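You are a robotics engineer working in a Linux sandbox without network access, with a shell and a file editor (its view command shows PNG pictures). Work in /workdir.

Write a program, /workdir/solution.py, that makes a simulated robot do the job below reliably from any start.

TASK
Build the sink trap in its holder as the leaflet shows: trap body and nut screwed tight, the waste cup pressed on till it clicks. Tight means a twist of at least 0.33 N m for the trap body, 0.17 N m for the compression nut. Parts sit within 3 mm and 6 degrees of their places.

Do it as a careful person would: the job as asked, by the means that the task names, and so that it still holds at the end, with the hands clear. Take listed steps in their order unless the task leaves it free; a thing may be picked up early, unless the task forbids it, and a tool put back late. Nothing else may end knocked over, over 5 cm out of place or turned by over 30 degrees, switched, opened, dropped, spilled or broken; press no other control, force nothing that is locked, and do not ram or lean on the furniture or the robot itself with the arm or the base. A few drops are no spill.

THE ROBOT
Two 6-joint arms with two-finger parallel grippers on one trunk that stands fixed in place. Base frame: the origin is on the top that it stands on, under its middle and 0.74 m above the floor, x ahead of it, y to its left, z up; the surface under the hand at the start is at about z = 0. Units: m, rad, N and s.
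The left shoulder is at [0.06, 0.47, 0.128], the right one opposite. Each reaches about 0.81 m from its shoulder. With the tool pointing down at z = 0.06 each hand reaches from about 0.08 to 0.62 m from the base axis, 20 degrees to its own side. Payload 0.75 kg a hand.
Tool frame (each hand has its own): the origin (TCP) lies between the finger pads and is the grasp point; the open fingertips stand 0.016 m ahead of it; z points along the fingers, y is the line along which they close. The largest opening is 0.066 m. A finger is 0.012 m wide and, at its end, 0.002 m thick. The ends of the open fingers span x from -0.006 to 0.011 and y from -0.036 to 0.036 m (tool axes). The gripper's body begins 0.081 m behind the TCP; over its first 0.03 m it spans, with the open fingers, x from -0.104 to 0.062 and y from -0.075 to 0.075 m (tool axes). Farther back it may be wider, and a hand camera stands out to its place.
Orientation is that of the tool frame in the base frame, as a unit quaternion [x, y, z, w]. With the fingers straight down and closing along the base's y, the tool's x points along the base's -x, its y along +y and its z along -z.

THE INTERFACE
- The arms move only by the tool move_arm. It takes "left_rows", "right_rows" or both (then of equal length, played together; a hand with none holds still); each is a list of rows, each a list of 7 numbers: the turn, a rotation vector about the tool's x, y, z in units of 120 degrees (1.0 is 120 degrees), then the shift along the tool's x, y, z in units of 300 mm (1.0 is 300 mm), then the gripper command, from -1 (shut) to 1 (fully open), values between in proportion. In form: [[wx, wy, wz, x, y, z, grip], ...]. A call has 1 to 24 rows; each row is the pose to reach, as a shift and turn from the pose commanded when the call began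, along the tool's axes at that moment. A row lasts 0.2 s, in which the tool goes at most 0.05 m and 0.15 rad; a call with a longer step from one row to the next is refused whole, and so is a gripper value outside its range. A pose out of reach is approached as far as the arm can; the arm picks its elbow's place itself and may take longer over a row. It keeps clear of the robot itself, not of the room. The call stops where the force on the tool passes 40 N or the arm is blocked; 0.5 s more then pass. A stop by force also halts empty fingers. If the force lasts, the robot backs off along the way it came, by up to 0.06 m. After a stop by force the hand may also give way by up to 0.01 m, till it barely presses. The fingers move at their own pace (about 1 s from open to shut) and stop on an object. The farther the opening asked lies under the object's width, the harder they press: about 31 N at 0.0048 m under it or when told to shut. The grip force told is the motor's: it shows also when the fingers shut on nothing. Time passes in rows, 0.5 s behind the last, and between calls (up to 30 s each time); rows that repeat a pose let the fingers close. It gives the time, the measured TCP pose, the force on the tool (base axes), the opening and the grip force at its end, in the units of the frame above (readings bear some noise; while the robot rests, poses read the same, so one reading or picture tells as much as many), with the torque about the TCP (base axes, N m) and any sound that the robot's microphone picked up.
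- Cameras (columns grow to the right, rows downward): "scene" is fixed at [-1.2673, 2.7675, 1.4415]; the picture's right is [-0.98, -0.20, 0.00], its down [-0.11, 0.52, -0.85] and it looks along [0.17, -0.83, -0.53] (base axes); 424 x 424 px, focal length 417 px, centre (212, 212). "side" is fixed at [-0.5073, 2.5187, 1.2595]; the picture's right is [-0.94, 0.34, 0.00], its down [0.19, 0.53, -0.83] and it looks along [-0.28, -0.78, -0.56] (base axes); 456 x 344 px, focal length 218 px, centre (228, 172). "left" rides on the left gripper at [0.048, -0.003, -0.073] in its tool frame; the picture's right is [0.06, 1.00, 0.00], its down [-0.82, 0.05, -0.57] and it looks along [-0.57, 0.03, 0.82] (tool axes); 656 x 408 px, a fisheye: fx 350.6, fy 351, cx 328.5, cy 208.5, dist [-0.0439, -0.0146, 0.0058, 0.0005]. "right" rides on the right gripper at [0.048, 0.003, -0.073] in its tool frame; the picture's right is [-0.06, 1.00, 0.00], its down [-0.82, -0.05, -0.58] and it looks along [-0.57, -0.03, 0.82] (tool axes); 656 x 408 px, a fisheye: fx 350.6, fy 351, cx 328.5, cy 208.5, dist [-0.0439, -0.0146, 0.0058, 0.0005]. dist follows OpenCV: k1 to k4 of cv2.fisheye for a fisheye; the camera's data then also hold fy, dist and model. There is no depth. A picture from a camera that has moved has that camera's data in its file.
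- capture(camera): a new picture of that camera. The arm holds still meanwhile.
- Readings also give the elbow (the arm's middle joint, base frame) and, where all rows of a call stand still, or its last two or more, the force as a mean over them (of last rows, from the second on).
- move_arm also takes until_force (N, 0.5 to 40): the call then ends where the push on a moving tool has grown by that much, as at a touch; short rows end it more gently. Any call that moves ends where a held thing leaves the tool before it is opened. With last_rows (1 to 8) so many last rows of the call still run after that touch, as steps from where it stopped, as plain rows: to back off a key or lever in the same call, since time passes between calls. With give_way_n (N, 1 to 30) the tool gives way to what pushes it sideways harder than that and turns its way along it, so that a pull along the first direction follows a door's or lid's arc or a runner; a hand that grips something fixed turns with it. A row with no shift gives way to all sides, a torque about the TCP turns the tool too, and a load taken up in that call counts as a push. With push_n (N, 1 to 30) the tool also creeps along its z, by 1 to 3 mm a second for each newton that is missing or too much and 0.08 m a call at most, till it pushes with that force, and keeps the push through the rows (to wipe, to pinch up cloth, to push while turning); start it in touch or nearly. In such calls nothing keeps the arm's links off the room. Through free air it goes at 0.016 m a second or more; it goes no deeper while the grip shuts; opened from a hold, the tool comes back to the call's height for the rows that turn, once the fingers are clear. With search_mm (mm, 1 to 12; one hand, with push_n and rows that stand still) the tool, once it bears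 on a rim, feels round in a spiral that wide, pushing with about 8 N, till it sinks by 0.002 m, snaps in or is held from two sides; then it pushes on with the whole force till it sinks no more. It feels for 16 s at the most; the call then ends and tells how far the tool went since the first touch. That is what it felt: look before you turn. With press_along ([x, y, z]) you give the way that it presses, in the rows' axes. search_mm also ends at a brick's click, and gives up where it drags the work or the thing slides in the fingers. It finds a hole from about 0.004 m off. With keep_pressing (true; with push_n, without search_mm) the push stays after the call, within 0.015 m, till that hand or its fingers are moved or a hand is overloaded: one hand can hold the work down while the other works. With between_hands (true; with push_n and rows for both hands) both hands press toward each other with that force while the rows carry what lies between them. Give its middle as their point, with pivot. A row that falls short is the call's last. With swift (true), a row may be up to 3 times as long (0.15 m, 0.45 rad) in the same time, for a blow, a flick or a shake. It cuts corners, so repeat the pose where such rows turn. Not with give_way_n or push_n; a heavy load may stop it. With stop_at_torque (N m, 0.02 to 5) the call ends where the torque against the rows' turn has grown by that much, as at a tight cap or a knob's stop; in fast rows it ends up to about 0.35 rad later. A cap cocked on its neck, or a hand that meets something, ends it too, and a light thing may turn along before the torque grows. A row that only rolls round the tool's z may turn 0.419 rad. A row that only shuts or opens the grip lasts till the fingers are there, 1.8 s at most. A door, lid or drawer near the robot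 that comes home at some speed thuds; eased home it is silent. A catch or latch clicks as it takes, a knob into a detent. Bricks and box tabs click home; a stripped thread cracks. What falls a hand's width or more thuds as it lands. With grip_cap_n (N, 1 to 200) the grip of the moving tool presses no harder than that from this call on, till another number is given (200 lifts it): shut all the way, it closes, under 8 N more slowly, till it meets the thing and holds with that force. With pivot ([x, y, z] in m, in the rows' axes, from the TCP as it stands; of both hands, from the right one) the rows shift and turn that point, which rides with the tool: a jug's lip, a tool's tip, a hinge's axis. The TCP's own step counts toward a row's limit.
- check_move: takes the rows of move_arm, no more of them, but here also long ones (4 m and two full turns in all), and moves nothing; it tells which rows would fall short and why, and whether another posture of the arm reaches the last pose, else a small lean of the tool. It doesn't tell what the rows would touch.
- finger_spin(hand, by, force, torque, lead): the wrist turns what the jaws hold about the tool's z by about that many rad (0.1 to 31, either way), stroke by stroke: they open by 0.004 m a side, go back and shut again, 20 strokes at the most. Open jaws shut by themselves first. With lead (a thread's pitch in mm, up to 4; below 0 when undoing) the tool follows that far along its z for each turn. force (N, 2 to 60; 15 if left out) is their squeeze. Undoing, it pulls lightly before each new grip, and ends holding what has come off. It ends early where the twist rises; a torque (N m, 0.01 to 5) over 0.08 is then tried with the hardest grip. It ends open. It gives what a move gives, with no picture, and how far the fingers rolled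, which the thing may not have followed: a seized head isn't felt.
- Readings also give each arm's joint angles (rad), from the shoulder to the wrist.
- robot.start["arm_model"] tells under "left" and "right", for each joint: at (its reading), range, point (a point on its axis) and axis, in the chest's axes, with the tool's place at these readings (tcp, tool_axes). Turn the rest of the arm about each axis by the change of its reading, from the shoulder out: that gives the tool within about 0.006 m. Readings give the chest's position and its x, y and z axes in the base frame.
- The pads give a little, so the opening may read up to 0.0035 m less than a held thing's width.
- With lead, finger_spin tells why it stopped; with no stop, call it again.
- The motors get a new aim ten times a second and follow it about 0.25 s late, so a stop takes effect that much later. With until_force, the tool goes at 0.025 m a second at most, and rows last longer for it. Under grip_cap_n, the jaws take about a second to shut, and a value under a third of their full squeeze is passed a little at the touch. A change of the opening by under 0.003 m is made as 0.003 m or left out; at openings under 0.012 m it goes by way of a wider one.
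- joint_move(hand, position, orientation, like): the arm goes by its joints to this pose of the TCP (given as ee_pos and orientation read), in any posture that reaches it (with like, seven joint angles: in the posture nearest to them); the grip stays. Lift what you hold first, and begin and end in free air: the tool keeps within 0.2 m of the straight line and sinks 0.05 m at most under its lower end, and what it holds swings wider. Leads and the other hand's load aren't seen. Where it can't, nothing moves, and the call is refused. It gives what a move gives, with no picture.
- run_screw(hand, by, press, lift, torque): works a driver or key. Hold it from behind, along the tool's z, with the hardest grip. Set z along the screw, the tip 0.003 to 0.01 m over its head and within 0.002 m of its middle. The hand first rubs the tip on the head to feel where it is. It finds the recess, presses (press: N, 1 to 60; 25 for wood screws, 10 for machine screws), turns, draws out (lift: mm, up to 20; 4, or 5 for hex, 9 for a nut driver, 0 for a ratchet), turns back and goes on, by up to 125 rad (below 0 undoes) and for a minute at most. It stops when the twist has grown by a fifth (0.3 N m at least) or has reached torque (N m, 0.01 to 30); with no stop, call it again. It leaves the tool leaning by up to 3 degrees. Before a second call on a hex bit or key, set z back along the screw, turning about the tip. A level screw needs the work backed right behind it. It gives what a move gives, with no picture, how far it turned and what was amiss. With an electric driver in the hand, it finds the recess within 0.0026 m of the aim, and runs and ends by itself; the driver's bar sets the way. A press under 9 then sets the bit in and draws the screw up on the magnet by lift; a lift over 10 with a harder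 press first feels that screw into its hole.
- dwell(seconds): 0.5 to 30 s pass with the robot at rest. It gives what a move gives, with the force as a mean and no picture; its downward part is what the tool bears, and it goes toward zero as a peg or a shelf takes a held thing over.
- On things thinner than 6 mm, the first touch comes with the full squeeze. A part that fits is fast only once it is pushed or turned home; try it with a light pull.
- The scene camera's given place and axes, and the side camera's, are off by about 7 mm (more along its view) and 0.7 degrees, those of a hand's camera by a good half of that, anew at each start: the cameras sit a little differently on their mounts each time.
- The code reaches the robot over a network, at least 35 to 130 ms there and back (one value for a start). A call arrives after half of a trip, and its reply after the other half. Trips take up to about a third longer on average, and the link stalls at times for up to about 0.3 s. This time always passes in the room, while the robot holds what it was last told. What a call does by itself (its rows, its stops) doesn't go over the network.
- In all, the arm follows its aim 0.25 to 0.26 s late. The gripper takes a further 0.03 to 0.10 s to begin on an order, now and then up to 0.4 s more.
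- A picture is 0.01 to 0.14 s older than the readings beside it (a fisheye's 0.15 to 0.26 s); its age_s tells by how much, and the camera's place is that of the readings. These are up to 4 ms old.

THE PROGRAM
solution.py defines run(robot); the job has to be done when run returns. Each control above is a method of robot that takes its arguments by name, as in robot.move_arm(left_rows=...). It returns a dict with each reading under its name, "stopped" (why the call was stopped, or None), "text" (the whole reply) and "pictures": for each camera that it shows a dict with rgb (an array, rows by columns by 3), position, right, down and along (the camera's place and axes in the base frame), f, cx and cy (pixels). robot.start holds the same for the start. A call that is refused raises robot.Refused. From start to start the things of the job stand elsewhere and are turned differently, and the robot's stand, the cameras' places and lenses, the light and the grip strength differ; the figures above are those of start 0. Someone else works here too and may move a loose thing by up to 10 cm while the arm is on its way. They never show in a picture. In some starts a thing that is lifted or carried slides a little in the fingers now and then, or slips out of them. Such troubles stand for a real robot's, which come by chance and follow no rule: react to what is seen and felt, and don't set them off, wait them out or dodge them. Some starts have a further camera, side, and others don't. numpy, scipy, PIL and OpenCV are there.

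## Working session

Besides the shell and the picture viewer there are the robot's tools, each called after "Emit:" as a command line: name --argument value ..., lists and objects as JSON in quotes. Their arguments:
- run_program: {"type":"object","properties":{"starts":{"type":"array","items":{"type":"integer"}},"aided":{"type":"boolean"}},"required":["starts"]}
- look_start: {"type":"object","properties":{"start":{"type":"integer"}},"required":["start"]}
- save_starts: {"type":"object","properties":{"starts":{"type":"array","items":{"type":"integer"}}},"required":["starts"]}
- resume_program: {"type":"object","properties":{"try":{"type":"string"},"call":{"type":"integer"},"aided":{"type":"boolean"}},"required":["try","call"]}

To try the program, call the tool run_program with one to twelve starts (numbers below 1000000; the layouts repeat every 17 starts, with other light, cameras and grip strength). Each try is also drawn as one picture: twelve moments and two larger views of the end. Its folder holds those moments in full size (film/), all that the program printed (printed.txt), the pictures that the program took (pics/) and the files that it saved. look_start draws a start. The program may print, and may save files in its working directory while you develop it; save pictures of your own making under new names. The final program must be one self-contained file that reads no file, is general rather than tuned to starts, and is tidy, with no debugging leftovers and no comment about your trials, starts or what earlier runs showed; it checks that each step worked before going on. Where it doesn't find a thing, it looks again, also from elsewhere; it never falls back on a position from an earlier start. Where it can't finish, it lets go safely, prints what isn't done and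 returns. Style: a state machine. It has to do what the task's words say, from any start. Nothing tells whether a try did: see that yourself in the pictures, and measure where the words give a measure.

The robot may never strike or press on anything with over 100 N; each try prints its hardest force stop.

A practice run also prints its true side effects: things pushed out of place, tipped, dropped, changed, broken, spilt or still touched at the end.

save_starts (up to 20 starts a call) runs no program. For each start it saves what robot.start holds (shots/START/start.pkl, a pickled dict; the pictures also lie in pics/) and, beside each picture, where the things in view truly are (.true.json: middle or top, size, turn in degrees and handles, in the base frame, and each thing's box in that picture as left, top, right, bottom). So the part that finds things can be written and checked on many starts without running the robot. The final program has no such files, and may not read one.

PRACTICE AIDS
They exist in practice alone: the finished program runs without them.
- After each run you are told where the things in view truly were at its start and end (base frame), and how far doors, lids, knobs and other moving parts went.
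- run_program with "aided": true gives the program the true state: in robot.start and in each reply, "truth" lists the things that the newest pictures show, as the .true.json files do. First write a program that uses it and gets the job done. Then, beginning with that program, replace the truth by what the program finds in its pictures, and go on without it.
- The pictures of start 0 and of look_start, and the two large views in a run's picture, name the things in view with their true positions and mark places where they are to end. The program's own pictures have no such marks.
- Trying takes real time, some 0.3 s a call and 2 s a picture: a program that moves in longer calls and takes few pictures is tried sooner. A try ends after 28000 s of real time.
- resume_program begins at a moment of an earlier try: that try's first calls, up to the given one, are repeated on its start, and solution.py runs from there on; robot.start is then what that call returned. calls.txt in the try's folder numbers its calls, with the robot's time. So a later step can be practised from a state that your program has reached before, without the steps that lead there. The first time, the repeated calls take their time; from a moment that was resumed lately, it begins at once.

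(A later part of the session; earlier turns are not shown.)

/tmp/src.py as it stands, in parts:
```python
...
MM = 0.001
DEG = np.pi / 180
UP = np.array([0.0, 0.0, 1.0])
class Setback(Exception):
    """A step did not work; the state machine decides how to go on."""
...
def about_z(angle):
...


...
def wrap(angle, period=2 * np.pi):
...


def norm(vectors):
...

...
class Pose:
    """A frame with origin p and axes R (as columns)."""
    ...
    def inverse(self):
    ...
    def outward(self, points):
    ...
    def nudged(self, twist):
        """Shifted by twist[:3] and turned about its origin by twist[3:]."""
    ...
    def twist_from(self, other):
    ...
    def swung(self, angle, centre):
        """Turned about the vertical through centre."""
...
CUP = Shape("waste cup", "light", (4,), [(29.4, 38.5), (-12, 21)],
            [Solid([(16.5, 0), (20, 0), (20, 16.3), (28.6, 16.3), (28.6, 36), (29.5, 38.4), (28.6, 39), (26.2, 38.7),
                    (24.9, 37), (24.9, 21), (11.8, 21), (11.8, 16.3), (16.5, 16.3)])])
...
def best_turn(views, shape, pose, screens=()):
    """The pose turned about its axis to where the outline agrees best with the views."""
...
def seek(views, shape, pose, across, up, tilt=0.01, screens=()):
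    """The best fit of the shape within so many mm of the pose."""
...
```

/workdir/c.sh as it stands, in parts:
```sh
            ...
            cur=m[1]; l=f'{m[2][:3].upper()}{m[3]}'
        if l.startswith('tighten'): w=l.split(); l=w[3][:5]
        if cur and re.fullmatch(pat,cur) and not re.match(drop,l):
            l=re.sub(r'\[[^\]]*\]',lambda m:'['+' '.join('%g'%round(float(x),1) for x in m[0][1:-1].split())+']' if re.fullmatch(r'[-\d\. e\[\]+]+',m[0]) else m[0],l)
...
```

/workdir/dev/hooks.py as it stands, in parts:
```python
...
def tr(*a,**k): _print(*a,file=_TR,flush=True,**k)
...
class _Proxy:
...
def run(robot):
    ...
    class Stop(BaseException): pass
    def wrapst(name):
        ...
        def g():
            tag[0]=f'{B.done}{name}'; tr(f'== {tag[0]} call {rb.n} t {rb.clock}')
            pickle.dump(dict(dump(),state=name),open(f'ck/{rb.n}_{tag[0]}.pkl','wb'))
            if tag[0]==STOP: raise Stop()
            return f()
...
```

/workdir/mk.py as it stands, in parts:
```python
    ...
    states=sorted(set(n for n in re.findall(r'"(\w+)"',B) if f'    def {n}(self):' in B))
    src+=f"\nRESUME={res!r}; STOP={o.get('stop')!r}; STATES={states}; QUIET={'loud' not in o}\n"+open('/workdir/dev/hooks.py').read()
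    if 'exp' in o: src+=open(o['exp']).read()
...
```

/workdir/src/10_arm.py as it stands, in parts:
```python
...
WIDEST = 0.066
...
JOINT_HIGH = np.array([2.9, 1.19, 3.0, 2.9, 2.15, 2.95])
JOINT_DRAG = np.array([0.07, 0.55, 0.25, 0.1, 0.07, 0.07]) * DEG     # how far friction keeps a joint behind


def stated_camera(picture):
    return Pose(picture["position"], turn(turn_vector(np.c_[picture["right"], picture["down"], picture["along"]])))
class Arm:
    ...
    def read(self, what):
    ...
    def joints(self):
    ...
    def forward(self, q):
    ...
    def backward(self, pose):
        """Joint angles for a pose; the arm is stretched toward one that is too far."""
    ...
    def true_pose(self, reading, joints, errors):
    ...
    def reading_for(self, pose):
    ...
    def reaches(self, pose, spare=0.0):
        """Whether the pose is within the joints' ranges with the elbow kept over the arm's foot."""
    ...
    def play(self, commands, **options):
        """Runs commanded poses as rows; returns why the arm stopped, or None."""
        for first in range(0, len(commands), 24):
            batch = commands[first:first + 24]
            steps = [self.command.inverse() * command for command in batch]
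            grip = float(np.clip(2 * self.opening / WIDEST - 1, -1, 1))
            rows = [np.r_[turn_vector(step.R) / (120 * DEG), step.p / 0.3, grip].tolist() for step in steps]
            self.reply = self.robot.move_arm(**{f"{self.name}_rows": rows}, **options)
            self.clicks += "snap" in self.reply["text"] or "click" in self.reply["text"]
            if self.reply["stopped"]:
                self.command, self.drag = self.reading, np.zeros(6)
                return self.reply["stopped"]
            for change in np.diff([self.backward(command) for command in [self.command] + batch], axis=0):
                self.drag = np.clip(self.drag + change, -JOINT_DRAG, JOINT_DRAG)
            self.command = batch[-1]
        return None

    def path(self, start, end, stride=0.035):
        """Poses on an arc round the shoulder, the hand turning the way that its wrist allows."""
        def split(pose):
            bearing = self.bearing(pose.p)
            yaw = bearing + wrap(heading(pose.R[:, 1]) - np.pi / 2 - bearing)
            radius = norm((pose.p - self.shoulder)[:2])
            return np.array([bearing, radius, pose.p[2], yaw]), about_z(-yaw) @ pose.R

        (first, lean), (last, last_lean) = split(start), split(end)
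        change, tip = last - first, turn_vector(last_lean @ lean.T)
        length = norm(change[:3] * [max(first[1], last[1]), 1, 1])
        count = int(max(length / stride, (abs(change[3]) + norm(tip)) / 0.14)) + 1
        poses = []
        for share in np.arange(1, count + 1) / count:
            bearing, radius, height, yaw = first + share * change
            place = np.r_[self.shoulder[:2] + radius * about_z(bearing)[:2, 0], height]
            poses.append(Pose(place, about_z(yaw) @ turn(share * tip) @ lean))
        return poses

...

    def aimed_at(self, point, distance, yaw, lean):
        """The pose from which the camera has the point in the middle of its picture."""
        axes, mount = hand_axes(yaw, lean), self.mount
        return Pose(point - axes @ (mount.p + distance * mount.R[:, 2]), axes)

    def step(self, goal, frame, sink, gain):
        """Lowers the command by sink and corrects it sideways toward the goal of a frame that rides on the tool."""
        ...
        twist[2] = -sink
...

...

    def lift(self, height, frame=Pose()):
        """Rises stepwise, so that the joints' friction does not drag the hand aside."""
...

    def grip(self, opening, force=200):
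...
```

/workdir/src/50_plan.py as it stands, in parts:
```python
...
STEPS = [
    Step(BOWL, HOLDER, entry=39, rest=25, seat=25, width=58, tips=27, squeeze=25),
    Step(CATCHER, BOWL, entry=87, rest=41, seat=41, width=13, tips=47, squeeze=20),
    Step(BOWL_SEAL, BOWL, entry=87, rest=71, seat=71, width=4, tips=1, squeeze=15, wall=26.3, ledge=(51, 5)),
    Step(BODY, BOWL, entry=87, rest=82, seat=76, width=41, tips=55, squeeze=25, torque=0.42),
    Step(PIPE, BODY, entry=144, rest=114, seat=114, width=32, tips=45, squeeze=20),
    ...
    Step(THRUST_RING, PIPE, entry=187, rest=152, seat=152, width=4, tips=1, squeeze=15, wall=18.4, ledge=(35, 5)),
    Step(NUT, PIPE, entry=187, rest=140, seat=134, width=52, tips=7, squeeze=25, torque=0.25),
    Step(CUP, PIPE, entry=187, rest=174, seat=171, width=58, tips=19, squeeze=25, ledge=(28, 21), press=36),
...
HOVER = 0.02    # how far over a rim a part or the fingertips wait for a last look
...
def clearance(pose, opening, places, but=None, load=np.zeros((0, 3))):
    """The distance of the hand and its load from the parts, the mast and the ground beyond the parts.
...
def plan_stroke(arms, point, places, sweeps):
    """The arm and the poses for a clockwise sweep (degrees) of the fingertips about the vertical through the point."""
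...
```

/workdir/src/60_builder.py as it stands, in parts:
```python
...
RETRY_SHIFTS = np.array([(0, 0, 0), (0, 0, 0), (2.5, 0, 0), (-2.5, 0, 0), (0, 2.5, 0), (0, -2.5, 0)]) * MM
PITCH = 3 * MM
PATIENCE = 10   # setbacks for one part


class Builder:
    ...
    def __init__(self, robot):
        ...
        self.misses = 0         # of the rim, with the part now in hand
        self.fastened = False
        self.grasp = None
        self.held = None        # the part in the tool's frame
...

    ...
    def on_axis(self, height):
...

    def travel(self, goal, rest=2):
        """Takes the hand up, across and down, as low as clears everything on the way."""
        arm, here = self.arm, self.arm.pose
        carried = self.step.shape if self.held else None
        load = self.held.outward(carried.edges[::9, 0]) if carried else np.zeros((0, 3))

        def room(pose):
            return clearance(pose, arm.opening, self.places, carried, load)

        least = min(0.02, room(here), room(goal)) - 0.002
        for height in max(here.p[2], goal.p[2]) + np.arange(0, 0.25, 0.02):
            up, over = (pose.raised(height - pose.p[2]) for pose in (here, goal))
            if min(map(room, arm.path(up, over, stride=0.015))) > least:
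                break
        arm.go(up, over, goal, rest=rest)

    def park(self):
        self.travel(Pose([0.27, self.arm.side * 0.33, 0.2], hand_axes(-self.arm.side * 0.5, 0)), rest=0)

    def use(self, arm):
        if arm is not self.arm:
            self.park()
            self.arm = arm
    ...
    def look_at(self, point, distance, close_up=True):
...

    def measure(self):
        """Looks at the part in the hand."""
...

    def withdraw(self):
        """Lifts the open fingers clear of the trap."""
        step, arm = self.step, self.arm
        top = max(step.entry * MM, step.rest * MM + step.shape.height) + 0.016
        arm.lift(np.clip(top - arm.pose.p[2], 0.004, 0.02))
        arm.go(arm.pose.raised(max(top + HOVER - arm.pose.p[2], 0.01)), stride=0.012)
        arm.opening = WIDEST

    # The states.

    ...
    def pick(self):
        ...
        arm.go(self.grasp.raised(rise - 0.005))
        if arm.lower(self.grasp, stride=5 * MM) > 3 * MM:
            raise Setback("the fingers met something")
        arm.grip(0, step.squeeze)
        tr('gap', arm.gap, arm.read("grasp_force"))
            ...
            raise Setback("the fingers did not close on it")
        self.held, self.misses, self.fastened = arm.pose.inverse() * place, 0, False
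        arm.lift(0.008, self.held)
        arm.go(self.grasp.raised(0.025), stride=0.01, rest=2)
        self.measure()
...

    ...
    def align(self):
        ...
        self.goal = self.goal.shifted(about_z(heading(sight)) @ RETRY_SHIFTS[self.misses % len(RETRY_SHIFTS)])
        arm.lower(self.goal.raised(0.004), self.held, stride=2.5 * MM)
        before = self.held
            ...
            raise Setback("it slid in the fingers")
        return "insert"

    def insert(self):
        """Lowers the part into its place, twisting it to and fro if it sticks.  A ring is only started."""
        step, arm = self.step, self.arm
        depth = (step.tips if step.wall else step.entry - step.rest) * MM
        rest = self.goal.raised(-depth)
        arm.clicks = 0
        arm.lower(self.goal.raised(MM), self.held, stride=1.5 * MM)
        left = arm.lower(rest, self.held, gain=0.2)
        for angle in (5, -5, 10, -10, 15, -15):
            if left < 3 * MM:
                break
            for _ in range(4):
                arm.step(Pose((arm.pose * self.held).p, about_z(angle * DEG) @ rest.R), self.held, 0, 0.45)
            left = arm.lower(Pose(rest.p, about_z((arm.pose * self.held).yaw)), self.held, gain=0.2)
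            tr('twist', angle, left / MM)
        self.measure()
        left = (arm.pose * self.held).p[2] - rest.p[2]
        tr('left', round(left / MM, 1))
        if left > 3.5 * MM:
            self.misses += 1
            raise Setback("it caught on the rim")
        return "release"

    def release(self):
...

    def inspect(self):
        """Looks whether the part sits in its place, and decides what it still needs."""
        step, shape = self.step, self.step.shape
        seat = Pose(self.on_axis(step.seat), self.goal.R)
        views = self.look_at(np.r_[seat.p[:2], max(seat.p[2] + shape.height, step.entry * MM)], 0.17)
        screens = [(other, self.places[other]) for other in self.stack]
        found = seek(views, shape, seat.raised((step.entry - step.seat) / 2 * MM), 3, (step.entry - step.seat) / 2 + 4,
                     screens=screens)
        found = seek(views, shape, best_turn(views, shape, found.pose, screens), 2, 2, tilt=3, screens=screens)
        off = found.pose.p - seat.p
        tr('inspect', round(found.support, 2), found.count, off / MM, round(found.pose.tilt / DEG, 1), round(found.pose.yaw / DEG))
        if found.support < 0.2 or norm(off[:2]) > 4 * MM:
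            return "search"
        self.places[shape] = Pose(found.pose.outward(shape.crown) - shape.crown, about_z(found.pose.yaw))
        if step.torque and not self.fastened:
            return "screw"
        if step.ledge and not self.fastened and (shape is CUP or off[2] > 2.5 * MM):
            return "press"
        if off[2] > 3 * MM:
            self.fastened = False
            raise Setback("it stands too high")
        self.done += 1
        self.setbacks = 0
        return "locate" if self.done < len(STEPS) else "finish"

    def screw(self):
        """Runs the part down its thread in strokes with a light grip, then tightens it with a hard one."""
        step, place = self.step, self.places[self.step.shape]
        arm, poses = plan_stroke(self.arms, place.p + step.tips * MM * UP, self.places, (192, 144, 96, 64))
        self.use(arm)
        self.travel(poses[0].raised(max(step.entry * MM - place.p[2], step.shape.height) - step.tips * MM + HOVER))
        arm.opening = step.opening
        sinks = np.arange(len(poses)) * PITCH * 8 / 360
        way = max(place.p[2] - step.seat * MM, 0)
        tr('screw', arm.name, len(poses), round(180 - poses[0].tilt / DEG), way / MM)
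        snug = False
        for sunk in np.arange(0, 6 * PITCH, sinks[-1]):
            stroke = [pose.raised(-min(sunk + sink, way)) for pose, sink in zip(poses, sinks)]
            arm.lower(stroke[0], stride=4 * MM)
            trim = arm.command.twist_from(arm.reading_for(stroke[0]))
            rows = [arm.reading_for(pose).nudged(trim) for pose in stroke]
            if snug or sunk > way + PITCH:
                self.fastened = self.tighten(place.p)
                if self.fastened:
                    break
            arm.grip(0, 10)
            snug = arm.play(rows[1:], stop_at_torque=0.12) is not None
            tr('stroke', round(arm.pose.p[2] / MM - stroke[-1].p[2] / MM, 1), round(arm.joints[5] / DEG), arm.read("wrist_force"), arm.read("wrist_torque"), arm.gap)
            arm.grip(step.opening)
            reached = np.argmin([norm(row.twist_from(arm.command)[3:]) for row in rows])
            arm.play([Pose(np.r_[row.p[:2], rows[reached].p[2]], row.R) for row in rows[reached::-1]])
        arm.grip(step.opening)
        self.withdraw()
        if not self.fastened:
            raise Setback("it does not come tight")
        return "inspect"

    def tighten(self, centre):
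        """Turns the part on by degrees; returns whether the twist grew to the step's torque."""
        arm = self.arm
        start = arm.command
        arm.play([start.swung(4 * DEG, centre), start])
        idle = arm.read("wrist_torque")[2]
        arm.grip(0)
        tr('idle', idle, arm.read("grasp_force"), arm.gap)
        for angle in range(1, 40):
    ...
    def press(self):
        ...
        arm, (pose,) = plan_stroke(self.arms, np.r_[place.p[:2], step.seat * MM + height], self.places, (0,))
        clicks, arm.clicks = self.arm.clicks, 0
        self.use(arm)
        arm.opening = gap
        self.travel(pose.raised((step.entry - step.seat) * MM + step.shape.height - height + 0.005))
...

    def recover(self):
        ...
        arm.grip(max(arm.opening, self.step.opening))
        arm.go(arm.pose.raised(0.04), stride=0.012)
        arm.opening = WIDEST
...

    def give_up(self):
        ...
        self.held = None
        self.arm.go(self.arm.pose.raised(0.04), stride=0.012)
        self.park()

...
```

View /tmp/a.png

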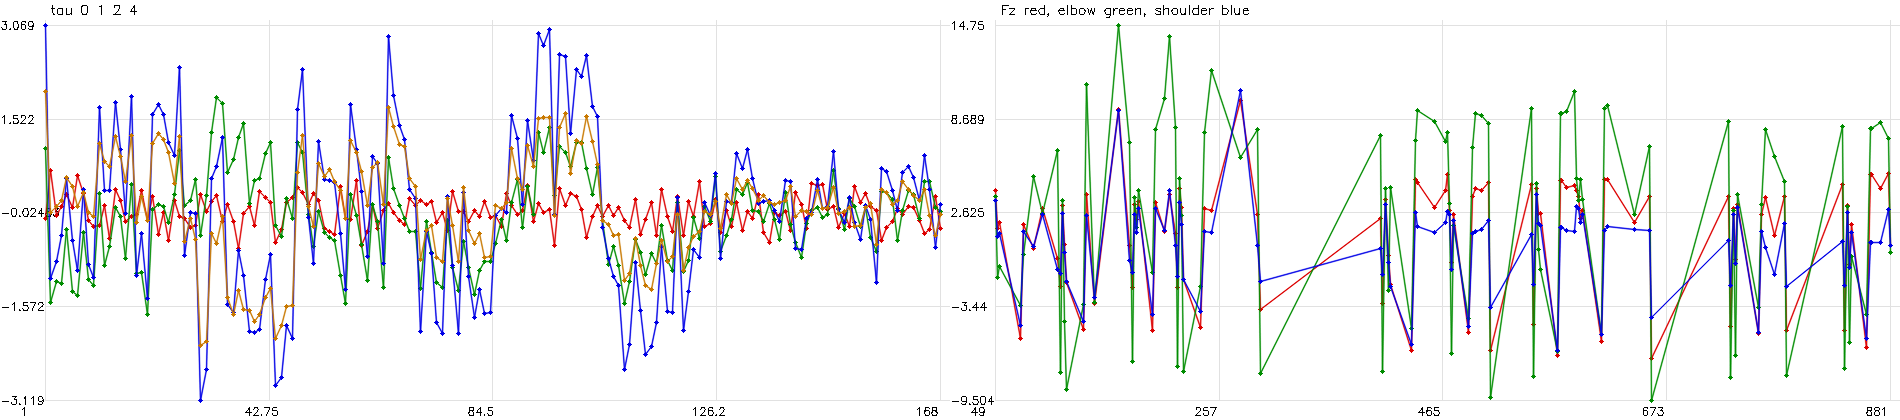

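```bash
cd /workdir; python3 - <<'P'
s=open('src/10_arm.py').read()
a=s.index('    def path(self'); b=s.index('    def aimed_at')
s=s[:a]+'''    def path(self, start, end, stride):
        """Readings from one to another, with all joints turning evenly."""
        first, last = self.backward(start), self.backward(end)
        probes = [self.forward(q) for q in np.linspace(first, last, 9)]
        twists = np.array([after.twist_from(before) for before, after in zip(probes, probes[1:])])
        count = int(8 * max(norm(twists[:, :3]).max() / stride, norm(twists[:, 3:]).max() / 0.135)) + 1
        return [self.forward(q) for q in np.linspace(first, last, count + 1)[1:]]

    def go(self, *poses, stride=0.035, rest=0):
        """Moves through free air by way of the poses."""
        commands = [self.command]
        for pose in poses:
            commands += self.path(commands[-1], self.reading_for(pose), stride)
        stopped = self.play(commands[1:] + commands[-1:] * rest)
        if stopped:
            raise Setback(stopped)

    def rise(self, height, rest=0):
        here = self.pose
        self.go(*map(here.raised, np.linspace(0, height, int(height / 0.012) + 2)[1:]), rest=rest)

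'''+s[b:]
a=s.index('    def step(self'); b=s.index('    def lift(self')
s=s[:a]+'''    def step(self, goal, frame, sink, gain, fine=False):
        """Lowers the command by sink and corrects it sideways toward the goal of a frame that rides on the tool.

        The shoulder sticks and slips by millimetres, so fine steps leave it at rest where the elbow can stand in.
        """
        twist = goal.twist_from(self.pose * frame) * gain * np.array([1, 1, 0, 0.6, 0.6, 1])
        twist[2] = -sink
        q, weights = self.joints, np.array([1, 1, 1, 0.03, 0.03, 0.1])
        fine = fine and q[1] + q[2] < 135 * DEG
        slopes = np.array([(self.forward(q + nudge) * frame).twist_from(self.forward(q) * frame)
                           for nudge in 1e-5 * np.diag([1, not fine, 1, 1, 1, 1])]) * weights / 1e-5
        change = np.linalg.solve(slopes @ slopes.T + 1e-6 * np.eye(6), slopes @ (twist * weights))
        slack = (np.sign(change) * JOINT_DRAG - self.drag) * np.minimum(abs(change) / (0.1 * DEG), 1)
        if fine:
            slack[1] = -self.drag[1]
        stopped = self.play([self.forward(self.backward(self.command) + change + slack)])
        if stopped:
            raise Setback(stopped)
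        return (self.pose * frame).p - goal.p

    @property
    def push(self):
        return self.read("wrist_force")[2]

    def lower(self, goal, frame=Pose(), stride=3 * MM, gain=0.6, exact=False):
        """Sinks stepwise to the goal; returns the height left where it is held up before."""
        heights = [(self.pose * frame).p[2] - goal.p[2]]
        while heights[-1] > 0.5 * MM and self.push < TOUCH:
            fine = exact and heights[-1] < SHOULDER_SLIP * norm(goal.p - self.shoulder)
            heights.append(self.step(goal, frame, np.clip(0.6 * heights[-1], 0.7 * MM, stride), gain, fine)[2])
            if len(heights) > 12 and heights[-12] - heights[-1] < 0.5 * MM:
                break
        return heights[-1]

    def settle(self, goal, frame=Pose()):
        """Makes up the last millimetres to the goal."""
        miss = (self.pose * frame).p - goal.p
        for _ in range(8):
            if norm(miss) > 1.2 * MM and (self.push < TOUCH or miss[2] < 0):
                miss = self.step(goal, frame, 0.6 * miss[2], 0.6, fine=True)

'''+s[b:]
s=s.replace('''how far friction keeps a joint behind
''','''how far friction keeps a joint behind
SHOULDER_SLIP = 1.1 * DEG
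TOUCH = 9.0     # N; a push that friction alone does not explain
''')
s=s.replace('''            if self.reply["stopped"]:
                self.command, self.drag = self.reading, np.zeros(6)
                return self.reply["stopped"]
''','''            stopped = self.reply["stopped"] or ("out of reach" if "out of reach" in self.reply["text"] else None)
            if stopped:
                self.command, self.drag = self.reading, np.zeros(6)
                return stopped
''')
open('src/10_arm.py','w').write(s)

s=open('src/60_builder.py').read()
def rep(name,nxt,new):
    global s
    a=s.index(f'    def {name}(self'); b=s.index(f'    def {nxt}(self') if not nxt.startswith('#') else s.index('    '+nxt)
    s=s[:a]+new.lstrip('\n')+'\n'+s[b:]
rep('travel','park','''
    def travel(self, goal, rest=2):
        """Takes the hand up, across and down, as low as clears everything on the way."""
        arm, here = self.arm, self.arm.pose
        carried = self.step.shape if self.held else None
        load = self.held.outward(carried.edges[::9, 0]) if carried else np.zeros((0, 3))

        def room(pose):
            return min(clearance(pose, arm.opening, self.places, carried, load), 0.022)

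        ends, ways = (here, goal), []
        for height in max(here.p[2], goal.p[2]) + np.arange(0, 0.2, 0.02):
            raised = [pose.raised(height - pose.p[2]) for pose in ends]
            ends = [higher if arm.reaches(higher) else pose for higher, pose in zip(raised, ends)]
            readings = arm.path(*map(arm.reading_for, ends), stride=0.02)
            ways.append((min(room(arm.true_pose(pose, arm.backward(pose), arm.errors)) for pose in readings), ends))
            if ways[-1][0] > min(room(here), room(goal)) - 0.005:
                break
        most = max(free for free, _ in ways)
        tr('TIGHTWAY', most) if most < 0.01 else 0
        arm.go(*next(ends for free, ends in ways if free > most - 0.002), goal, rest=rest)
''')
s=s.replace("Pose([0.27, self.arm.side * 0.33, 0.2]","Pose([0.3, self.arm.side * 0.37, 0.2]")
rep('withdraw','# The states','''
    def withdraw(self):
        """Lifts the open fingers clear of the trap."""
        step, arm = self.step, self.arm
        top = max(step.entry * MM, step.rest * MM + step.shape.height) + 0.016
        arm.lift(np.clip(top - arm.pose.p[2], 0.004, 0.02))
        arm.rise(max(top + HOVER - arm.pose.p[2], 0.01))
        arm.opening = WIDEST
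''')
s=s.replace("arm.lower(self.grasp, stride=5 * MM) > 3","arm.lower(self.grasp, stride=5 * MM, exact=True) > 3").replace("arm.go(self.grasp.raised(0.025), stride=0.01, rest=2)","arm.rise(HOVER, rest=2)")
s=s.replace("arm.go(arm.pose.raised(0.04), stride=0.012)","arm.rise(0.04)").replace("self.arm.go(self.arm.pose.raised(0.04), stride=0.012)","self.arm.rise(0.04)")
a=s.index("        arm.lower(self.goal.raised(0.004)"); b=s.index('        return "insert"')
s=s[:a]+"        arm.settle(self.goal.raised(max((arm.pose * self.held).p[2] - self.goal.p[2], 0.008)), self.held)\n"+s[b:]
rep('insert','release','''
    def insert(self):
        """Lowers the part into its place, twisting it to and fro if it sticks.  A ring is only started."""
        step, arm = self.step, self.arm
        rest = self.goal.raised(-(step.tips if step.wall else step.entry - step.rest) * MM)
        arm.clicks = 0
        arm.lower(self.goal.raised(MM), self.held, stride=2.5 * MM, exact=step.wall > 0)
        left = arm.lower(rest, self.held, gain=0.25, exact=step.wall > 0)
        for angle in (5, -5, 10, -10, 15, -15):
            if left < 3 * MM:
                break
            for _ in range(4):
                arm.step(Pose((arm.pose * self.held).p, about_z(angle * DEG) @ rest.R), self.held, 0, 0.35)
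            left = arm.lower(Pose(rest.p, about_z((arm.pose * self.held).yaw)), self.held, gain=0.25)
            tr('twist', angle, round(left / MM, 1))
        self.measure()
        miss = (arm.pose * self.held).p - rest.p
        tr('miss', miss / MM)
        if miss[2] > 3.5 * MM or (step.wall and norm(miss[:2]) > 2.5 * MM):
            self.misses += 1
            raise Setback("it missed the rim")
        return "release"
''')
rep('inspect','screw','''
    def inspect(self):
        """Looks whether the part sits in its place, and decides what it still needs."""
        step, shape = self.step, self.step.shape
        seat = Pose(self.on_axis(step.seat), self.goal.R)
        views = self.look_at(np.r_[seat.p[:2], max(seat.p[2] + shape.height, step.entry * MM)], 0.17)
        screens = [(other, self.places[other]) for other in self.stack]
        found = seek(views, shape, seat.raised(4 * MM), 4, 8, screens=screens)
        found = seek(views, shape, best_turn(views, shape, found.pose, screens), 2, 2, tilt=3, screens=screens)
        off = found.pose.p - seat.p
        tr('inspect', round(found.support, 2), found.count, off / MM, round(found.pose.tilt / DEG, 1), round(found.pose.yaw / DEG))
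        seen = found.support > (0.55 if step.wall else 0.35) and norm(off[:2]) < 6 * MM
        seated = seen and off[2] < 2.5 * MM and found.pose.tilt < 6 * DEG
        if step.wall and not seated and self.presses < 2:
            return "press"
        if not seen:
            return "search"
        self.places[shape] = Pose(found.pose.outward(shape.crown) - shape.crown, about_z(found.pose.yaw))
        if not self.fastened and (step.torque or shape is CUP):
            return "screw" if step.torque else "press"
        if not seated:
            self.fastened = False
            raise Setback("it is not home")
        self.done += 1
        self.setbacks = 0
        return "locate" if self.done < len(STEPS) else "finish"
''')
rep('screw','press','''
    def screw(self):
        """Runs the part down its thread in strokes with a light grip, then tightens it with a hard one."""
        step, place = self.step, self.places[self.step.shape]
        arm, poses = plan_stroke(self.arms, place.p + (step.tips + 2) * MM * UP, self.places, (192, 144, 96, 64))
        self.use(arm)
        self.travel(poses[0].raised(max(step.entry * MM - place.p[2], step.shape.height) - step.tips * MM + HOVER))
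        arm.opening = step.opening
        arm.lower(poses[0], stride=4 * MM, exact=True)
        sinks = np.arange(len(poses)) * PITCH * 8 / 360
        way = max(place.p[2] - step.seat * MM, 0)
        tr('screw', arm.name, len(poses), round(180 - poses[0].tilt / DEG), round(way / MM, 1))
        snug = False
        for sunk in np.arange(0, way + 2 * PITCH, sinks[-1]):
            stroke = [pose.raised(-min(sunk + sink, way)) for pose, sink in zip(poses, sinks)]
            arm.settle(stroke[0])
            trim = arm.command.twist_from(arm.reading_for(stroke[0]))
            rows = [arm.reading_for(pose).nudged(trim) for pose in stroke]
            if snug or sunk > way + PITCH:
                self.fastened = self.tighten()
                break
            self.close(10)
            snug = "torque" in (arm.play(rows[1:], stop_at_torque=0.12) or "")
            tr('stroke', (arm.pose.p - stroke[-1].p) / MM, round(arm.joints[5] / DEG), arm.push, arm.read("wrist_torque")[2], arm.gap)
            arm.grip(step.opening)
            reached = np.argmin([norm(row.twist_from(arm.command)[3:]) for row in rows])
            arm.play([row.raised(sink - sinks[reached]) for row, sink in zip(rows, sinks)][reached::-1])
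        arm.grip(step.opening)
        self.withdraw()
        if not self.fastened:
            raise Setback("it is not tight yet")
        return "inspect"

    def tighten(self):
        """Turns the part on by degrees, pressing so that the holder stays put; returns whether it came tight."""
        arm = self.arm
        self.close(200)
        tr('hard', arm.read("grasp_force"), arm.gap)
        start = self.places[self.step.shape].raised(self.step.tips * MM)
        frame, twists = arm.pose.inverse() * start, [0.0, 0.0]
        for _ in range(70):
            lead = -3 * DEG if arm.push > HOLD_DOWN - 4 else 0
            goal = Pose(start.p, about_z((arm.pose * frame).yaw + lead))
            miss = arm.step(goal, frame, np.clip(0.3 * (HOLD_DOWN - arm.push), -1, 1.5) * MM, 0.35)
            twists.append(arm.read("wrist_torque")[2])
            tr('tighten', 0, 0, '%d/%d' % (100 * twists[-1], arm.push))
            if min(twists[-2:]) > self.step.torque or miss[2] < -6 * MM or sum(twists) > 20 * self.step.torque:
                break
        tr('turned', round(wrap((arm.pose * frame).yaw - start.yaw) / DEG), miss / MM, arm.gap)
        arm.play([arm.command.swung(2 * DEG, start.p)])
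        for _ in range(12):
            if arm.push > 2:
                arm.step(arm.pose * frame, frame, -1.5 * MM, 0)
        return min(twists[-2:]) > self.step.torque
''')
s=s.replace('''    def measure(self):''','''    def close(self, squeeze):
        self.arm.grip(0, squeeze)
        if abs(self.arm.gap / MM - self.step.width + 1) > min(3.5, self.step.width / 2):
            raise Setback("the fingers did not close on it")

    def measure(self):''')
a=s.index("        arm.grip(0, step.squeeze)"); b=s.index("        self.held, self.misses")
s=s[:a]+"        self.close(step.squeeze)\n"+s[b:]
s=s.replace("self.held, self.misses, self.fastened = arm.pose.inverse() * place, 0, False","self.held = arm.pose.inverse() * place\n        self.misses, self.presses, self.fastened = 0, 0, False")
s=s.replace("        self.fastened = False\n        self.grasp","        self.presses = 0\n        self.fastened = False\n        self.grasp")
s=s.replace("        clicks, arm.clicks = self.arm.clicks, 0\n","        clicks, arm.clicks = self.arm.clicks, 0\n        self.presses += 1\n")
s=s.replace("PITCH = 3 * MM\n","PITCH = 3 * MM\nHOLD_DOWN = 13  # N\n")
open('src/60_builder.py','w').write(s)
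s=open('src/50_plan.py').read().replace('torque=0.42','torque=0.47').replace('torque=0.25','torque=0.28'); open('src/50_plan.py','w').write(s)
P
sed -i "s/l=w\[3\]\[:5\]/l=w[3]/" c.sh
python3 - <<'P'
s=open('/workdir/c.sh').read()
s=s.replace("        if cur and re.fullmatch","""        if l.startswith('held'):
            w=l.replace('[',' ').replace(']',' ').split(); t=[float(x) for x in w[3:9]]
            if max(map(abs,t[:3]))<1.7 and max(map(abs,t[3:5]))<3: l='h'+w[2].lstrip('0')
        if cur and re.fullmatch""")
open('/workdir/c.sh','w').write(s)
s=open('/workdir/dev/hooks.py').read()
s=s.replace("if tag[0]==STOP: raise Stop()","if tag[0]==STOP or name==STOP: raise Stop()")
open('/workdir/dev/hooks.py','w').write(s)
P
./mk.py stop=search
```

```text
(no output)
```

Emit:
run_program --starts '[0,8,11]' --aided true

```text
start 0: the program ran to its end; ended at 267 s after 226 calls; force stops 0; side effects: none; picture: runs/021_start0/film.png
truly, at the start (base frame, m): trap holder middle [0.346, 0.06, 0.02], turned 132.0 degrees; trap bowl middle [0.364, 0.4, 0.035], turned -81.0 degrees; sediment catcher middle [0.382, 0.281, 0.034], turned -81.0 degrees; bowl seal middle [0.298, 0.268, 0.015], turned -81.0 degrees; inlet pipe middle [0.385, -0.15, 0.041], turned -90.0 degrees; pipe seal middle [0.3, -0.15, 0.016], turned -90.0 degrees; thrust ring middle [0.22, -0.15, 0.015], turned -90.0 degrees; strainer basket middle [0.307, -0.26, 0.02], turned -90.0 degrees; trap body middle [0.249, 0.405, 0.038], turned 146.0 degrees; compression nut middle [0.23, -0.26, 0.018], turned -90.0 degrees; waste cup middle [0.385, -0.26, 0.024], turned -90.0 degrees; grey parts tray middle [0.299, 0.329, 0.008], turned -81.0 degrees; black parts tray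 middle [0.305, -0.215, 0.008], turned -90.0 degrees; sink trap leaflet middle [0.598, 0.107, 0.133], turned -94.0 degrees
truly, at the end (base frame, m): trap holder middle [0.346, 0.06, 0.02], turned 132.0 degrees; trap bowl middle [0.346, 0.06, 0.056], turned -168.0 degrees; sediment catcher middle [0.346, 0.059, 0.071], turned -44.0 degrees; bowl seal middle [0.346, 0.06, 0.074], turned -123.0 degrees; pipe seal middle [0.3, -0.15, 0.016], turned -90.0 degrees; thrust ring middle [0.22, -0.15, 0.015], turned -90.0 degrees; strainer basket middle [0.307, -0.26, 0.02], turned -90.0 degrees; trap body middle [0.29, 0.359, 0.038], turned 149.0 degrees; compression nut middle [0.23, -0.26, 0.018], turned -90.0 degrees; waste cup middle [0.385, -0.26, 0.024], turned -90.0 degrees; grey parts tray middle [0.299, 0.329, 0.008], turned -82.0 degrees; yellow t-shirt middle [0.398, -0.525, 0.036], its own corners (two of the hem, then the upper outer ends) [[0.363, -0.469, 0.006], [0.377, -0.509, 0.006], [0.348, -0.604, 0.009], [0.491, -0.488, 0.005]], the middle of its top edge [0.444, -0.605, 0.013], 25% lying open; black parts tray middle [0.305, -0.215, 0.008], turned -90.0 degrees; washing basket middle [0.41, -0.518, 0.038], turned -180.0 degrees
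END 3search 226

start 8: the program ran to its end; ended at 1390 s after 1196 calls; force stops 0; side effects: none; picture: runs/021_start8/film.png
truly, at the start (base frame, m): trap holder middle [0.354, -0.003, 0.02], turned -171.0 degrees; trap bowl middle [0.411, 0.312, 0.035], turned -93.0 degrees; sediment catcher middle [0.405, 0.192, 0.034], turned -93.0 degrees; bowl seal middle [0.32, 0.196, 0.015], turned -93.0 degrees; inlet pipe middle [0.377, -0.213, 0.041], turned -96.0 degrees; pipe seal middle [0.292, -0.203, 0.016], turned -96.0 degrees; thrust ring middle [0.213, -0.194, 0.015], turned -96.0 degrees; strainer basket middle [0.287, -0.313, 0.02], turned -96.0 degrees; trap body middle [0.279, 0.442, 0.034], turned 172.0 degrees; compression nut middle [0.21, -0.305, 0.018], turned -96.0 degrees; waste cup middle [0.364, -0.322, 0.024], turned -96.0 degrees; black parts tray middle [0.29, -0.268, 0.008], turned -96.0 degrees; grey parts tray middle [0.333, 0.256, 0.008], turned -93.0 degrees; sink trap leaflet middle [0.592, 0.021, 0.133], turned -89.0 degrees
truly, at the end (base frame, m): trap holder middle [0.355, -0.003, 0.02], turned -171.0 degrees; trap bowl middle [0.355, -0.003, 0.056], turned -54.0 degrees; bowl seal middle [0.355, -0.003, 0.073], turned -141.0 degrees; inlet pipe middle [0.355, -0.003, 0.15], turned -66.0 degrees; strainer basket middle [0.354, -0.003, 0.208], turned -14.0 degrees; trap body middle [0.358, -0.012, 0.11], turned -72.0 degrees; compression nut middle [0.355, -0.003, 0.147], turned -155.0 degrees; waste cup middle [0.355, -0.003, 0.191], turned -7.0 degrees; black parts tray middle [0.29, -0.268, 0.008], turned -96.0 degrees; grey parts tray middle [0.333, 0.256, 0.008], turned -93.0 degrees; yellow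 t-shirt middle [0.398, -0.576, 0.036], its own corners (two of the hem, then the upper outer ends) [[0.362, -0.52, 0.006], [0.377, -0.559, 0.006], [0.348, -0.654, 0.009], [0.491, -0.538, 0.005]], the middle of its top edge [0.443, -0.655, 0.013], 25% lying open; washing basket middle [0.41, -0.568, 0.038], turned 180.0 degrees
END 10finish 1196

start 11: the program ran to its end; ended at 752 s after 621 calls; force stops 0; side effects: none; picture: runs/021_start11/film.png
truly, at the start (base frame, m): trap holder middle [0.194, -0.049, 0.02], turned -80.0 degrees; trap bowl middle [0.339, 0.263, 0.035], turned -92.0 degrees; sediment catcher middle [0.335, 0.143, 0.034], turned -92.0 degrees; bowl seal middle [0.25, 0.146, 0.015], turned -92.0 degrees; inlet pipe middle [0.334, -0.234, 0.041], turned -89.0 degrees; pipe seal middle [0.249, -0.235, 0.016], turned -89.0 degrees; thrust ring middle [0.169, -0.237, 0.015], turned -89.0 degrees; strainer basket middle [0.258, -0.345, 0.02], turned -89.0 degrees; trap body middle [0.184, 0.265, 0.038], turned 23.0 degrees; compression nut middle [0.173, -0.378, 0.018], turned -41.0 degrees; waste cup middle [0.336, -0.344, 0.024], turned -89.0 degrees; sink trap leaflet middle [0.55, -0.108, 0.133], turned -95.0 degrees; grey parts tray middle [0.262, 0.206, 0.008], turned -92.0 degrees; black parts tray middle [0.255, -0.3, 0.008], turned -89.0 degrees; yellow t-shirt middle [0.348, -0.625, 0.036], its own corners (two of the hem, then the upper outer ends) [[0.313, -0.57, 0.006], [0.327, -0.609, 0.006], [0.299, -0.704, 0.009], [0.441, -0.588, 0.005]], the middle of its top edge [0.394, -0.705, 0.013], 25% lying open; washing basket middle [0.36, -0.618, 0.038], turned -180.0 degrees
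truly, at the end (base frame, m): trap holder middle [0.194, -0.049, 0.02], turned -80.0 degrees; trap bowl middle [0.194, -0.049, 0.056], turned -82.0 degrees; bowl seal middle [0.194, -0.049, 0.074], turned -151.0 degrees; inlet pipe middle [0.194, -0.049, 0.151], turned -104.0 degrees; pipe seal middle [0.194, -0.049, 0.148], turned -30.0 degrees; thrust ring middle [0.194, -0.049, 0.155], turned -26.0 degrees; strainer basket middle [0.258, -0.345, 0.02], turned -89.0 degrees; trap body middle [0.201, -0.056, 0.11], turned -47.0 degrees; compression nut middle [0.173, -0.378, 0.018], turned -41.0 degrees; waste cup middle [0.336, -0.344, 0.024], turned -89.0 degrees; black parts tray middle [0.255, -0.3, 0.008], turned -89.0 degrees; grey parts tray middle [0.262, 0.206, 0.008], turned -92.0 degrees; yellow t-shirt middle [0.348, -0.625, 0.036], its own corners (two of the hem, then the upper outer ends) [[0.313, -0.57, 0.006], [0.327, -0.609, 0.006], [0.299, -0.704, 0.009], [0.441, -0.588, 0.005]], the middle of its top edge [0.394, -0.705, 0.013], 25% lying open; washing basket middle [0.36, -0.618, 0.038], turned -180.0 degrees; sink trap leaflet middle [0.55, -0.108, 0.133], turned -95.0 degrees
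END 7give_up 621
```

```bash
cd /workdir; ./c.sh 021 '.*' 'trap holder|CAR|ALI|REL|PIC' | cut -c1-1500
```

```text
##### 021_start0
[0] SUR0 TIGHTWAY .0013371669643835182 TIGHTWAY .0010274031150819818 LOC46 locate .54 375 [-.3 -.5 .3 -0 -0 -.3] 35 pick left lean 0 .65 159 [1 -.1 -0] h.81 h.8 target .66 63 [0 -.3 .1] .1 INS79 h.8 miss [.5 .2 -1.1] INS110 inspect .66 325 [-.1 -.7 -.1] .4 -42
[1] LOC114 locate .56 170 [-.1 -.4 .8 -0 -0 -0] 0 pick left lean 0 .68 60 [-.2 .1 -0] h.84 held .0118 .8 [.4 .2 5.7 -.5 .7 -.8] target .66 136 [.4 -.2 .1] .1 INS141 held .0119 .23 [-4.7 .6 9.3 .2 1.3 -.4] miss [.5 -1.1 1.8] INS173 inspect .53 76 [.5 -1.5 0] .9 35
[2] LOC177 locate .7 262 [0 .3 1 -0 -0 0] 0 pick left lean 0 .68 121 [.2 -.3 -0] h.75 h.59 target .66 108 [.2 -.4 .2] 2.1 INS200 h.72 miss [.4 .6 -1.1] INS218 inspect .72 148 [.2 -.6 -.6] .9 -45
[3] LOC222 locate .12 492 [-4.3 3.6 3 -0 0 150.3] -64 SEA226
##### 021_start11
[0] SUR0 LOC44 locate .63 377 [-.4 -.7 -.2 -0 -0 1.6] 28 pick left lean 0 .62 163 [-.5 .7 -0] held .0555 .64 [-1.4 1.9 .6 -.5 -.6 -.3] h.79 target .68 67 [-0 -.5 .1] -.0 INS75 h.81 miss [.7 -.1 -.5] INS102 inspect .76 329 [-.4 -.2 -1] .7 81
[1] LOC106 locate .5 170 [-1.1 -.3 .2 0 -0 -0] 0 pick left lean 0 .58 61 [-0 .8 0] h.75 h.76 target .68 137 [.3 -.1 .1] .4 INS143 held .0118 .18 [-12.4 -.1 6.1 .5 -8 -0] miss [.9 -.8 1.8] INS177 inspect .55 55 [-.3 -3.3 -2.2] .4 5
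[2] LOC181 locate .71 266 [-.6 -.3 -.2 -0 0 -0] 0 pick left lean 0 .77 120 [-0 -.3 0] h.8 TIGHTWAY -.0028741365215115763 h.68 target .56 112 [-.2 .5 -.2] 1.0 INS206 h.81 miss [.8 .3 .2] INS223 inspect .35 203 [-0 -.5 9.5] 1.2 -61 PRE227 press right 0 .17952995237602298 INS249 inspect .6 135 [1.4 0 -.3] .9 -61
[3] LOC253 locate .51 590 [-.8 -.4 .1 0 0 0] 23 pick left lean 10 .48 278 [.3 1.3 0] h.44 held .0399 .42 [-0 .3 -1.7 -.3 -.6 .1] target .55 8 [-1.6 -4.4 1.4] -.0 INS282 h.45 miss [1.2 -1 .1] INS307 inspect .6 512 [.2 .7 6.4] .4 127 SCR311 screw left 13 0 6.4 stroke [2.7 .4 -.3] -46 4.3 .02 .0403 stroke [3.4 1.1 -.2] -46 -1.4 .08 .0407 stroke [.3 -1.1 3.5] -46 -6.2 .07 .0407 stroke [2.3 .7 -.3] -46 .0 .08 .0403 stroke [2.7 -.6 4.1] -46 -2.9 .06 .0395 stroke [3.5 .8 -.4] -46 1.6 .09 .0393 stroke [2.8 .9 .6] -46 3.8 .04 .0395 stroke [2.3 .5 -.3] -46 8.4 .03 .0403 stroke [3.9 2.4 -1.1] -46 -5.5 .06 .0407 #374 move_arm: stopped in row 8 (left hand): the torque grew by the amount asked stroke [2.1 2.8 -3.6] -1 -.4 -.18 .0397 hard 30.0 .039 5/8 -2/10 0/0 7/9 5/6 2/13 7/3 6/15 18/8 11/11 17/14 18/8 10/14 27/4 30/8 30/15 36/11 48/15 50/11 turned -7 [.2 -.7 -.3] .039 INS416 inspect .6 486 [.4 -.5 -.7] .5 -46
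[4] LOC420 locate .58 236 [-0 -.4 .6 -0 -0 0] 0 pick right lean 0 .7 126 [.1 .2 0] h.71 h.76 target .41 209 [-.1 .9 .2] -1.2 INS453 h.66 miss [.5 .1 0] INS484 inspect .68 168 [-.3 -1.4 -.9] 1.3 -14
[5] LOC488 locate .74 181 [.3 -.2 .2 0 -0 -0] 0 pick right lean 0 .71 91 [.3 .2 -0] h.85 h.8 target .57 49 [-.3 -.1 -0] .0 INS511 h.75 miss [.3 -.7 -1.1] INS525 inspect .67 111 [.5 1.3 -.9] 3.7 52
[6] LOC529 locate .61 181 [.6 .1 .1 0 -0 0] 0 pick right lean 0 .63 94 [-.3 -0 -0] h.78 h.64 target .65 44 [.2 .1 .1] -.0 INS554 h.68 miss [.1 .1 -.4] INS567 inspect .65 113 [-.1 .9 -.7] 2.8 66
[7] LOC571 locate .71 320 [.8 .1 -.3 0 -0 -0] 0 pick right lean 45 .7 140 [-.1 -1.2 0] #579 move_arm: right hand out of reach, approached as far as the arm can: row 2 (row 2: the arm would meet the robot's body; short by .021 m and .0 rad) compression nut, pick: out of reach REC579 LOC581 #584 move_arm: right hand out of reach, approached as far as the arm can: row 10 (row 10: the arm would meet the robot's body; short by .011 m and .14 rad) compression nut, locate: out of reach REC584 LOC586 #589 move_arm: right hand out of reach, approached as far as the arm can: row 10 (row 10: the arm would meet the robot's body; short by .005 m and .087 rad) compression nut, locate: out of reach REC589 LOC591 locate .7 318 [.1 .1 -.2 -0 -0 -0] 0 pick right lean 45 .59 141 [-.1 -1.7 0] #599 move_arm: right hand out of reach, approached as far as the arm can: row 1 (row 1: the arm would meet the robot's body; short by .004 m and .0 rad) compression nut, pick: out of reach REC599 #601 move_arm: right hand out of reach, approached as far as the arm can: row 1 (row 1: the arm would meet the robot's body; short by .007 m and .0 rad) compression nut, recover: out of reach REC601 #603 move_arm: right hand out of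 reach, approached as far as the arm can: row 2 (row 2: the arm would meet the robot's body; short by .011 m and .0 rad) compression nut, recover: out of reach REC603 #605 move_arm: right hand out of reach, approached as far as the arm can: row 1 (row 1: the arm would meet the robot's bod
##### 021_start8
[0] SUR0 TIGHTWAY -.00019897739512397816 TIGHTWAY -.0055329144694238885 LOC46 locate .68 384 [.1 -.1 -.9 -0 -0 -1] 27 pick left lean 0 .81 160 [.3 .1 -0] h.78 h.75 target .7 60 [0 -0 0] .2 INS82 h.79 miss [-.1 -.7 .3] INS114 inspect .75 324 [.6 -.2 -1.2] .4 93
[1] LOC118 locate .61 170 [-.2 -.1 -.7 -0 -0 0] 0 pick left lean 5 .65 65 [0 .4 0] held .0119 .81 [-.3 -.1 -2.6 -.8 -1.5 -.3] h.79 target .71 138 [.3 -.1 .1] .2 INS153 held .0119 .18 [-7 -.3 9.9 .4 -.6 -.1] miss [-.1 -.7 2.3] INS187 inspect .5 77 [1.2 -.2 -.7] .6 26
[2] LOC191 locate .68 260 [-.5 .4 -.4 -0 -0 -0] 0 pick left lean 0 .69 120 [-.1 .1 0] h.86 h.68 target .75 89 [.5 -.1 .2] -.5 INS216 h.72 miss [.2 -2 1.6] INS239 inspect .24 207 [1.3 -1.4 10.4] 1.2 -42 PRE243 TIGHTWAY .007309338516088004 press right 0 .04146376882253888 INS270 inspect .75 132 [.3 1 -1.2] 1.1 -42
[3] LOC274 locate .53 519 [-.5 .2 -1.6 0 0 0] 172 pick left lean 10 .52 274 [-.1 -.1 0] h.49 h.5 target .14 9 [-2.6 -3 .4] -.0 INS308 h.49 miss [-.5 -.5 .3] INS331 inspect .53 520 [.9 -.2 5] .3 121 SCR335 screw right 9 5 5.0 stroke [.2 -.7 5.8] 31 -7.5 .08 .0406 stroke [.2 -2.1 3.5] 31 -3.7 .09 .0406 stroke [.3 -1.6 1.4] 31 -6.3 .12 .0406 stroke [.6 -1.3 -1.1] 31 -.2 .11 .0406 stroke [-.5 -1.9 1.6] 31 -.2 .09 .0405 stroke [1.1 -2.1 .1] 31 -.7 .09 .0403 stroke [1.5 -1.4 .4] 31 -.8 .11 .04 stroke [1.6 -2.1 -1.4] 30 .3 .08 .0393 stroke [1.9 -2.3 .5] 31 -.6 .1 .0393 stroke [1.9 -1.4 1] 31 .5 .13 .0393 stroke [2 -2.3 3.7] 31 -5.6 .07 .0393 stroke [.5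 -2.3 -.6] 32 .2 .07 .0393 stroke [2.9 -2.1 2.3] 31 -.3 .09 .0393 stroke [.6 -3 -1.6] 31 -1.5 .08 .0393 #459 move_arm: stopped in row 8 (right hand): the torque grew by the amount asked stroke [1.2 -1.8 -.3] 26 .8 -.04 .0405 hard 30.9 .0405 7/7 2/0 -2/6 0/6 2/12 12/7 12/4 7/12 12/6 10/12 24/7 16/12 25/7 21/11 28/11 31/10 37/11 44/10 41/12 37/12 37/12 33/11 34/16 37/7 37/13 37/14 33/12 36/5 22/15 28/12 16/9 8/15 7/14 20/12 38/9 35/16 45/7 34/16 49/7 turned -23 [-1.5 1 -4.2] .0392 trap body, screw: it is not tight yet REC525 INS527 inspect .55 508 [-.6 .3 -.5] .1 -69 SCR531 screw left 13 5 .0 #546 move_arm: stopped in row 3 (left hand): the torque grew by the amount asked stroke [.8 1.5 2.8] 42 -1.2 -.26 .0398 hard 30.8 .0398 1/7 3/7 0/9 1/3 3/12 0/0 4/9 7/15 5/3 1/6 5/12 8/1 7/7 8/12 15/6 6/10 17/16 28/9 23/17 32/6 31/12 28/14 16/15 23/
[4] LOC609 locate .6 236 [0 -.7 -0 -0 -0 0] 0 pick right lean 15 .74 119 [-.4 .1 0] h.67 h.72 target .56 146 [-1.1 .6 -.1] .7 INS638 h.51 miss [-.3 -.1 .2] INS670 inspect .68 168 [-1 .2 -1.1] .4 33
[5] LOC674 locate .68 180 [.1 -.9 -.4 0 -0 0] 0 pick right lean 15 .73 91 [-.2 -.1 0] held .0038 .8 [-.1 -.1 .1 3.1 -1.3 -.9] h.71 target .55 75 [-.1 -.2 -.2] -.0 INS698 h.73 miss [-.5 .7 -.8] INS710 inspect .55 115 [.3 -.3 -.2] 3.5 39 PRE714 press left 10 .6925383737040325 INS758 inspect .71 96 [1.5 -.9 -1.2] 2.4 39
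[6] LOC762 locate .62 182 [.3 -.4 -.6 -0 -0 -0] 0 pick right lean 15 .73 93 [-.2 -.4 -0] h.7 h.65 target .74 60 [-.1 -.9 -.6] .0 INS792 h.63 miss [-.2 1.6 .1] INS811 inspect .74 112 [-.5 .7 -1.2] 1.4 42
[7] LOC815 locate .67 322 [.1 -.4 .2 0 0 0] 0 pick right lean 15 .69 160 [0 -.3 0] h.68 h.66 target .6 13 [-1.4 .1 -.6] .0 INS844 h.41 miss [-.1 .4 .7] INS876 inspect .62 179 [.1 .2 4.9] .2 116 SCR880 screw left 13 10 4.9 stroke [.2 2.9 6.1] -51 -5.6 .07 .0518 stroke [-.3 2.4 .8] -52 -.7 .03 .0517 stroke [-4 -3.3 3.1] -51 .1 .01 .0508 stroke [-2.9 1.7 -1.3] -51 .0 .1 .0503 stroke [-4.3 .9 -2.9] -51 -1.4 .06 .0511 stroke [-5.9 -1 1] -52 -1.1 .08 .0517 stroke [-5.3 -2 1.9] -52 -.3 .08 .0519 stroke [-6.6 -1.6 -.8] -52 -.7 .09 .0515 stroke [-5.4 -1.2 2.5] -52 -1.2 .12 .0503 #979 move_arm: stopped in row 5 (left hand): the torque grew by the amount asked stroke [.9 -.8 -1.9] 19 .6 .02 .0503 hard 31.0 .0504 -1/0 7/10 6/5 6/6 5/7 2/6 7/11 14/8 18/16 11/5 14/11 22/11 25/12 22/12 25/13 28/8 22/11 28/13 28/11 28/14 31/8 turned -11 [.1 -0 -.2] .0504 INS1026 inspect .66 167 [1 -.7 -1.6] .6 116
[8] LOC1030 locate .51 411 [-.1 -.4 .1 -0 0 0] 0 pick right lean 20 .56 205 [-.2 0 0] h.64 h.61 target .71 37 [.1 -.3 -.1] .0 INS1058 h.57 miss [.2 0 .2] INS1083 inspect .55 391 [-.2 -1.3 .6] 1.0 92 PRE1087 press right 15 2.3580127960851627 #1117 move_arm: heard: snap INS1141 inspect .54 392 [-.7 -1.4 -.5] 1.1 92
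[9] LOC1145 locate .6 366 [.2 -.1 .4 0 0 -0] 0 pick right lean 20 .56 187 [-.1 -.2 -0] h.41 h.54 target .44 107 [.4 -.1 .1] -.0 INS1171 h.45 miss [.2 .4 .4] INS1191 inspect .54 294 [-.2 -1.1 1.1] 1.3 84
[10] FIN1195 The sink trap is built.
```

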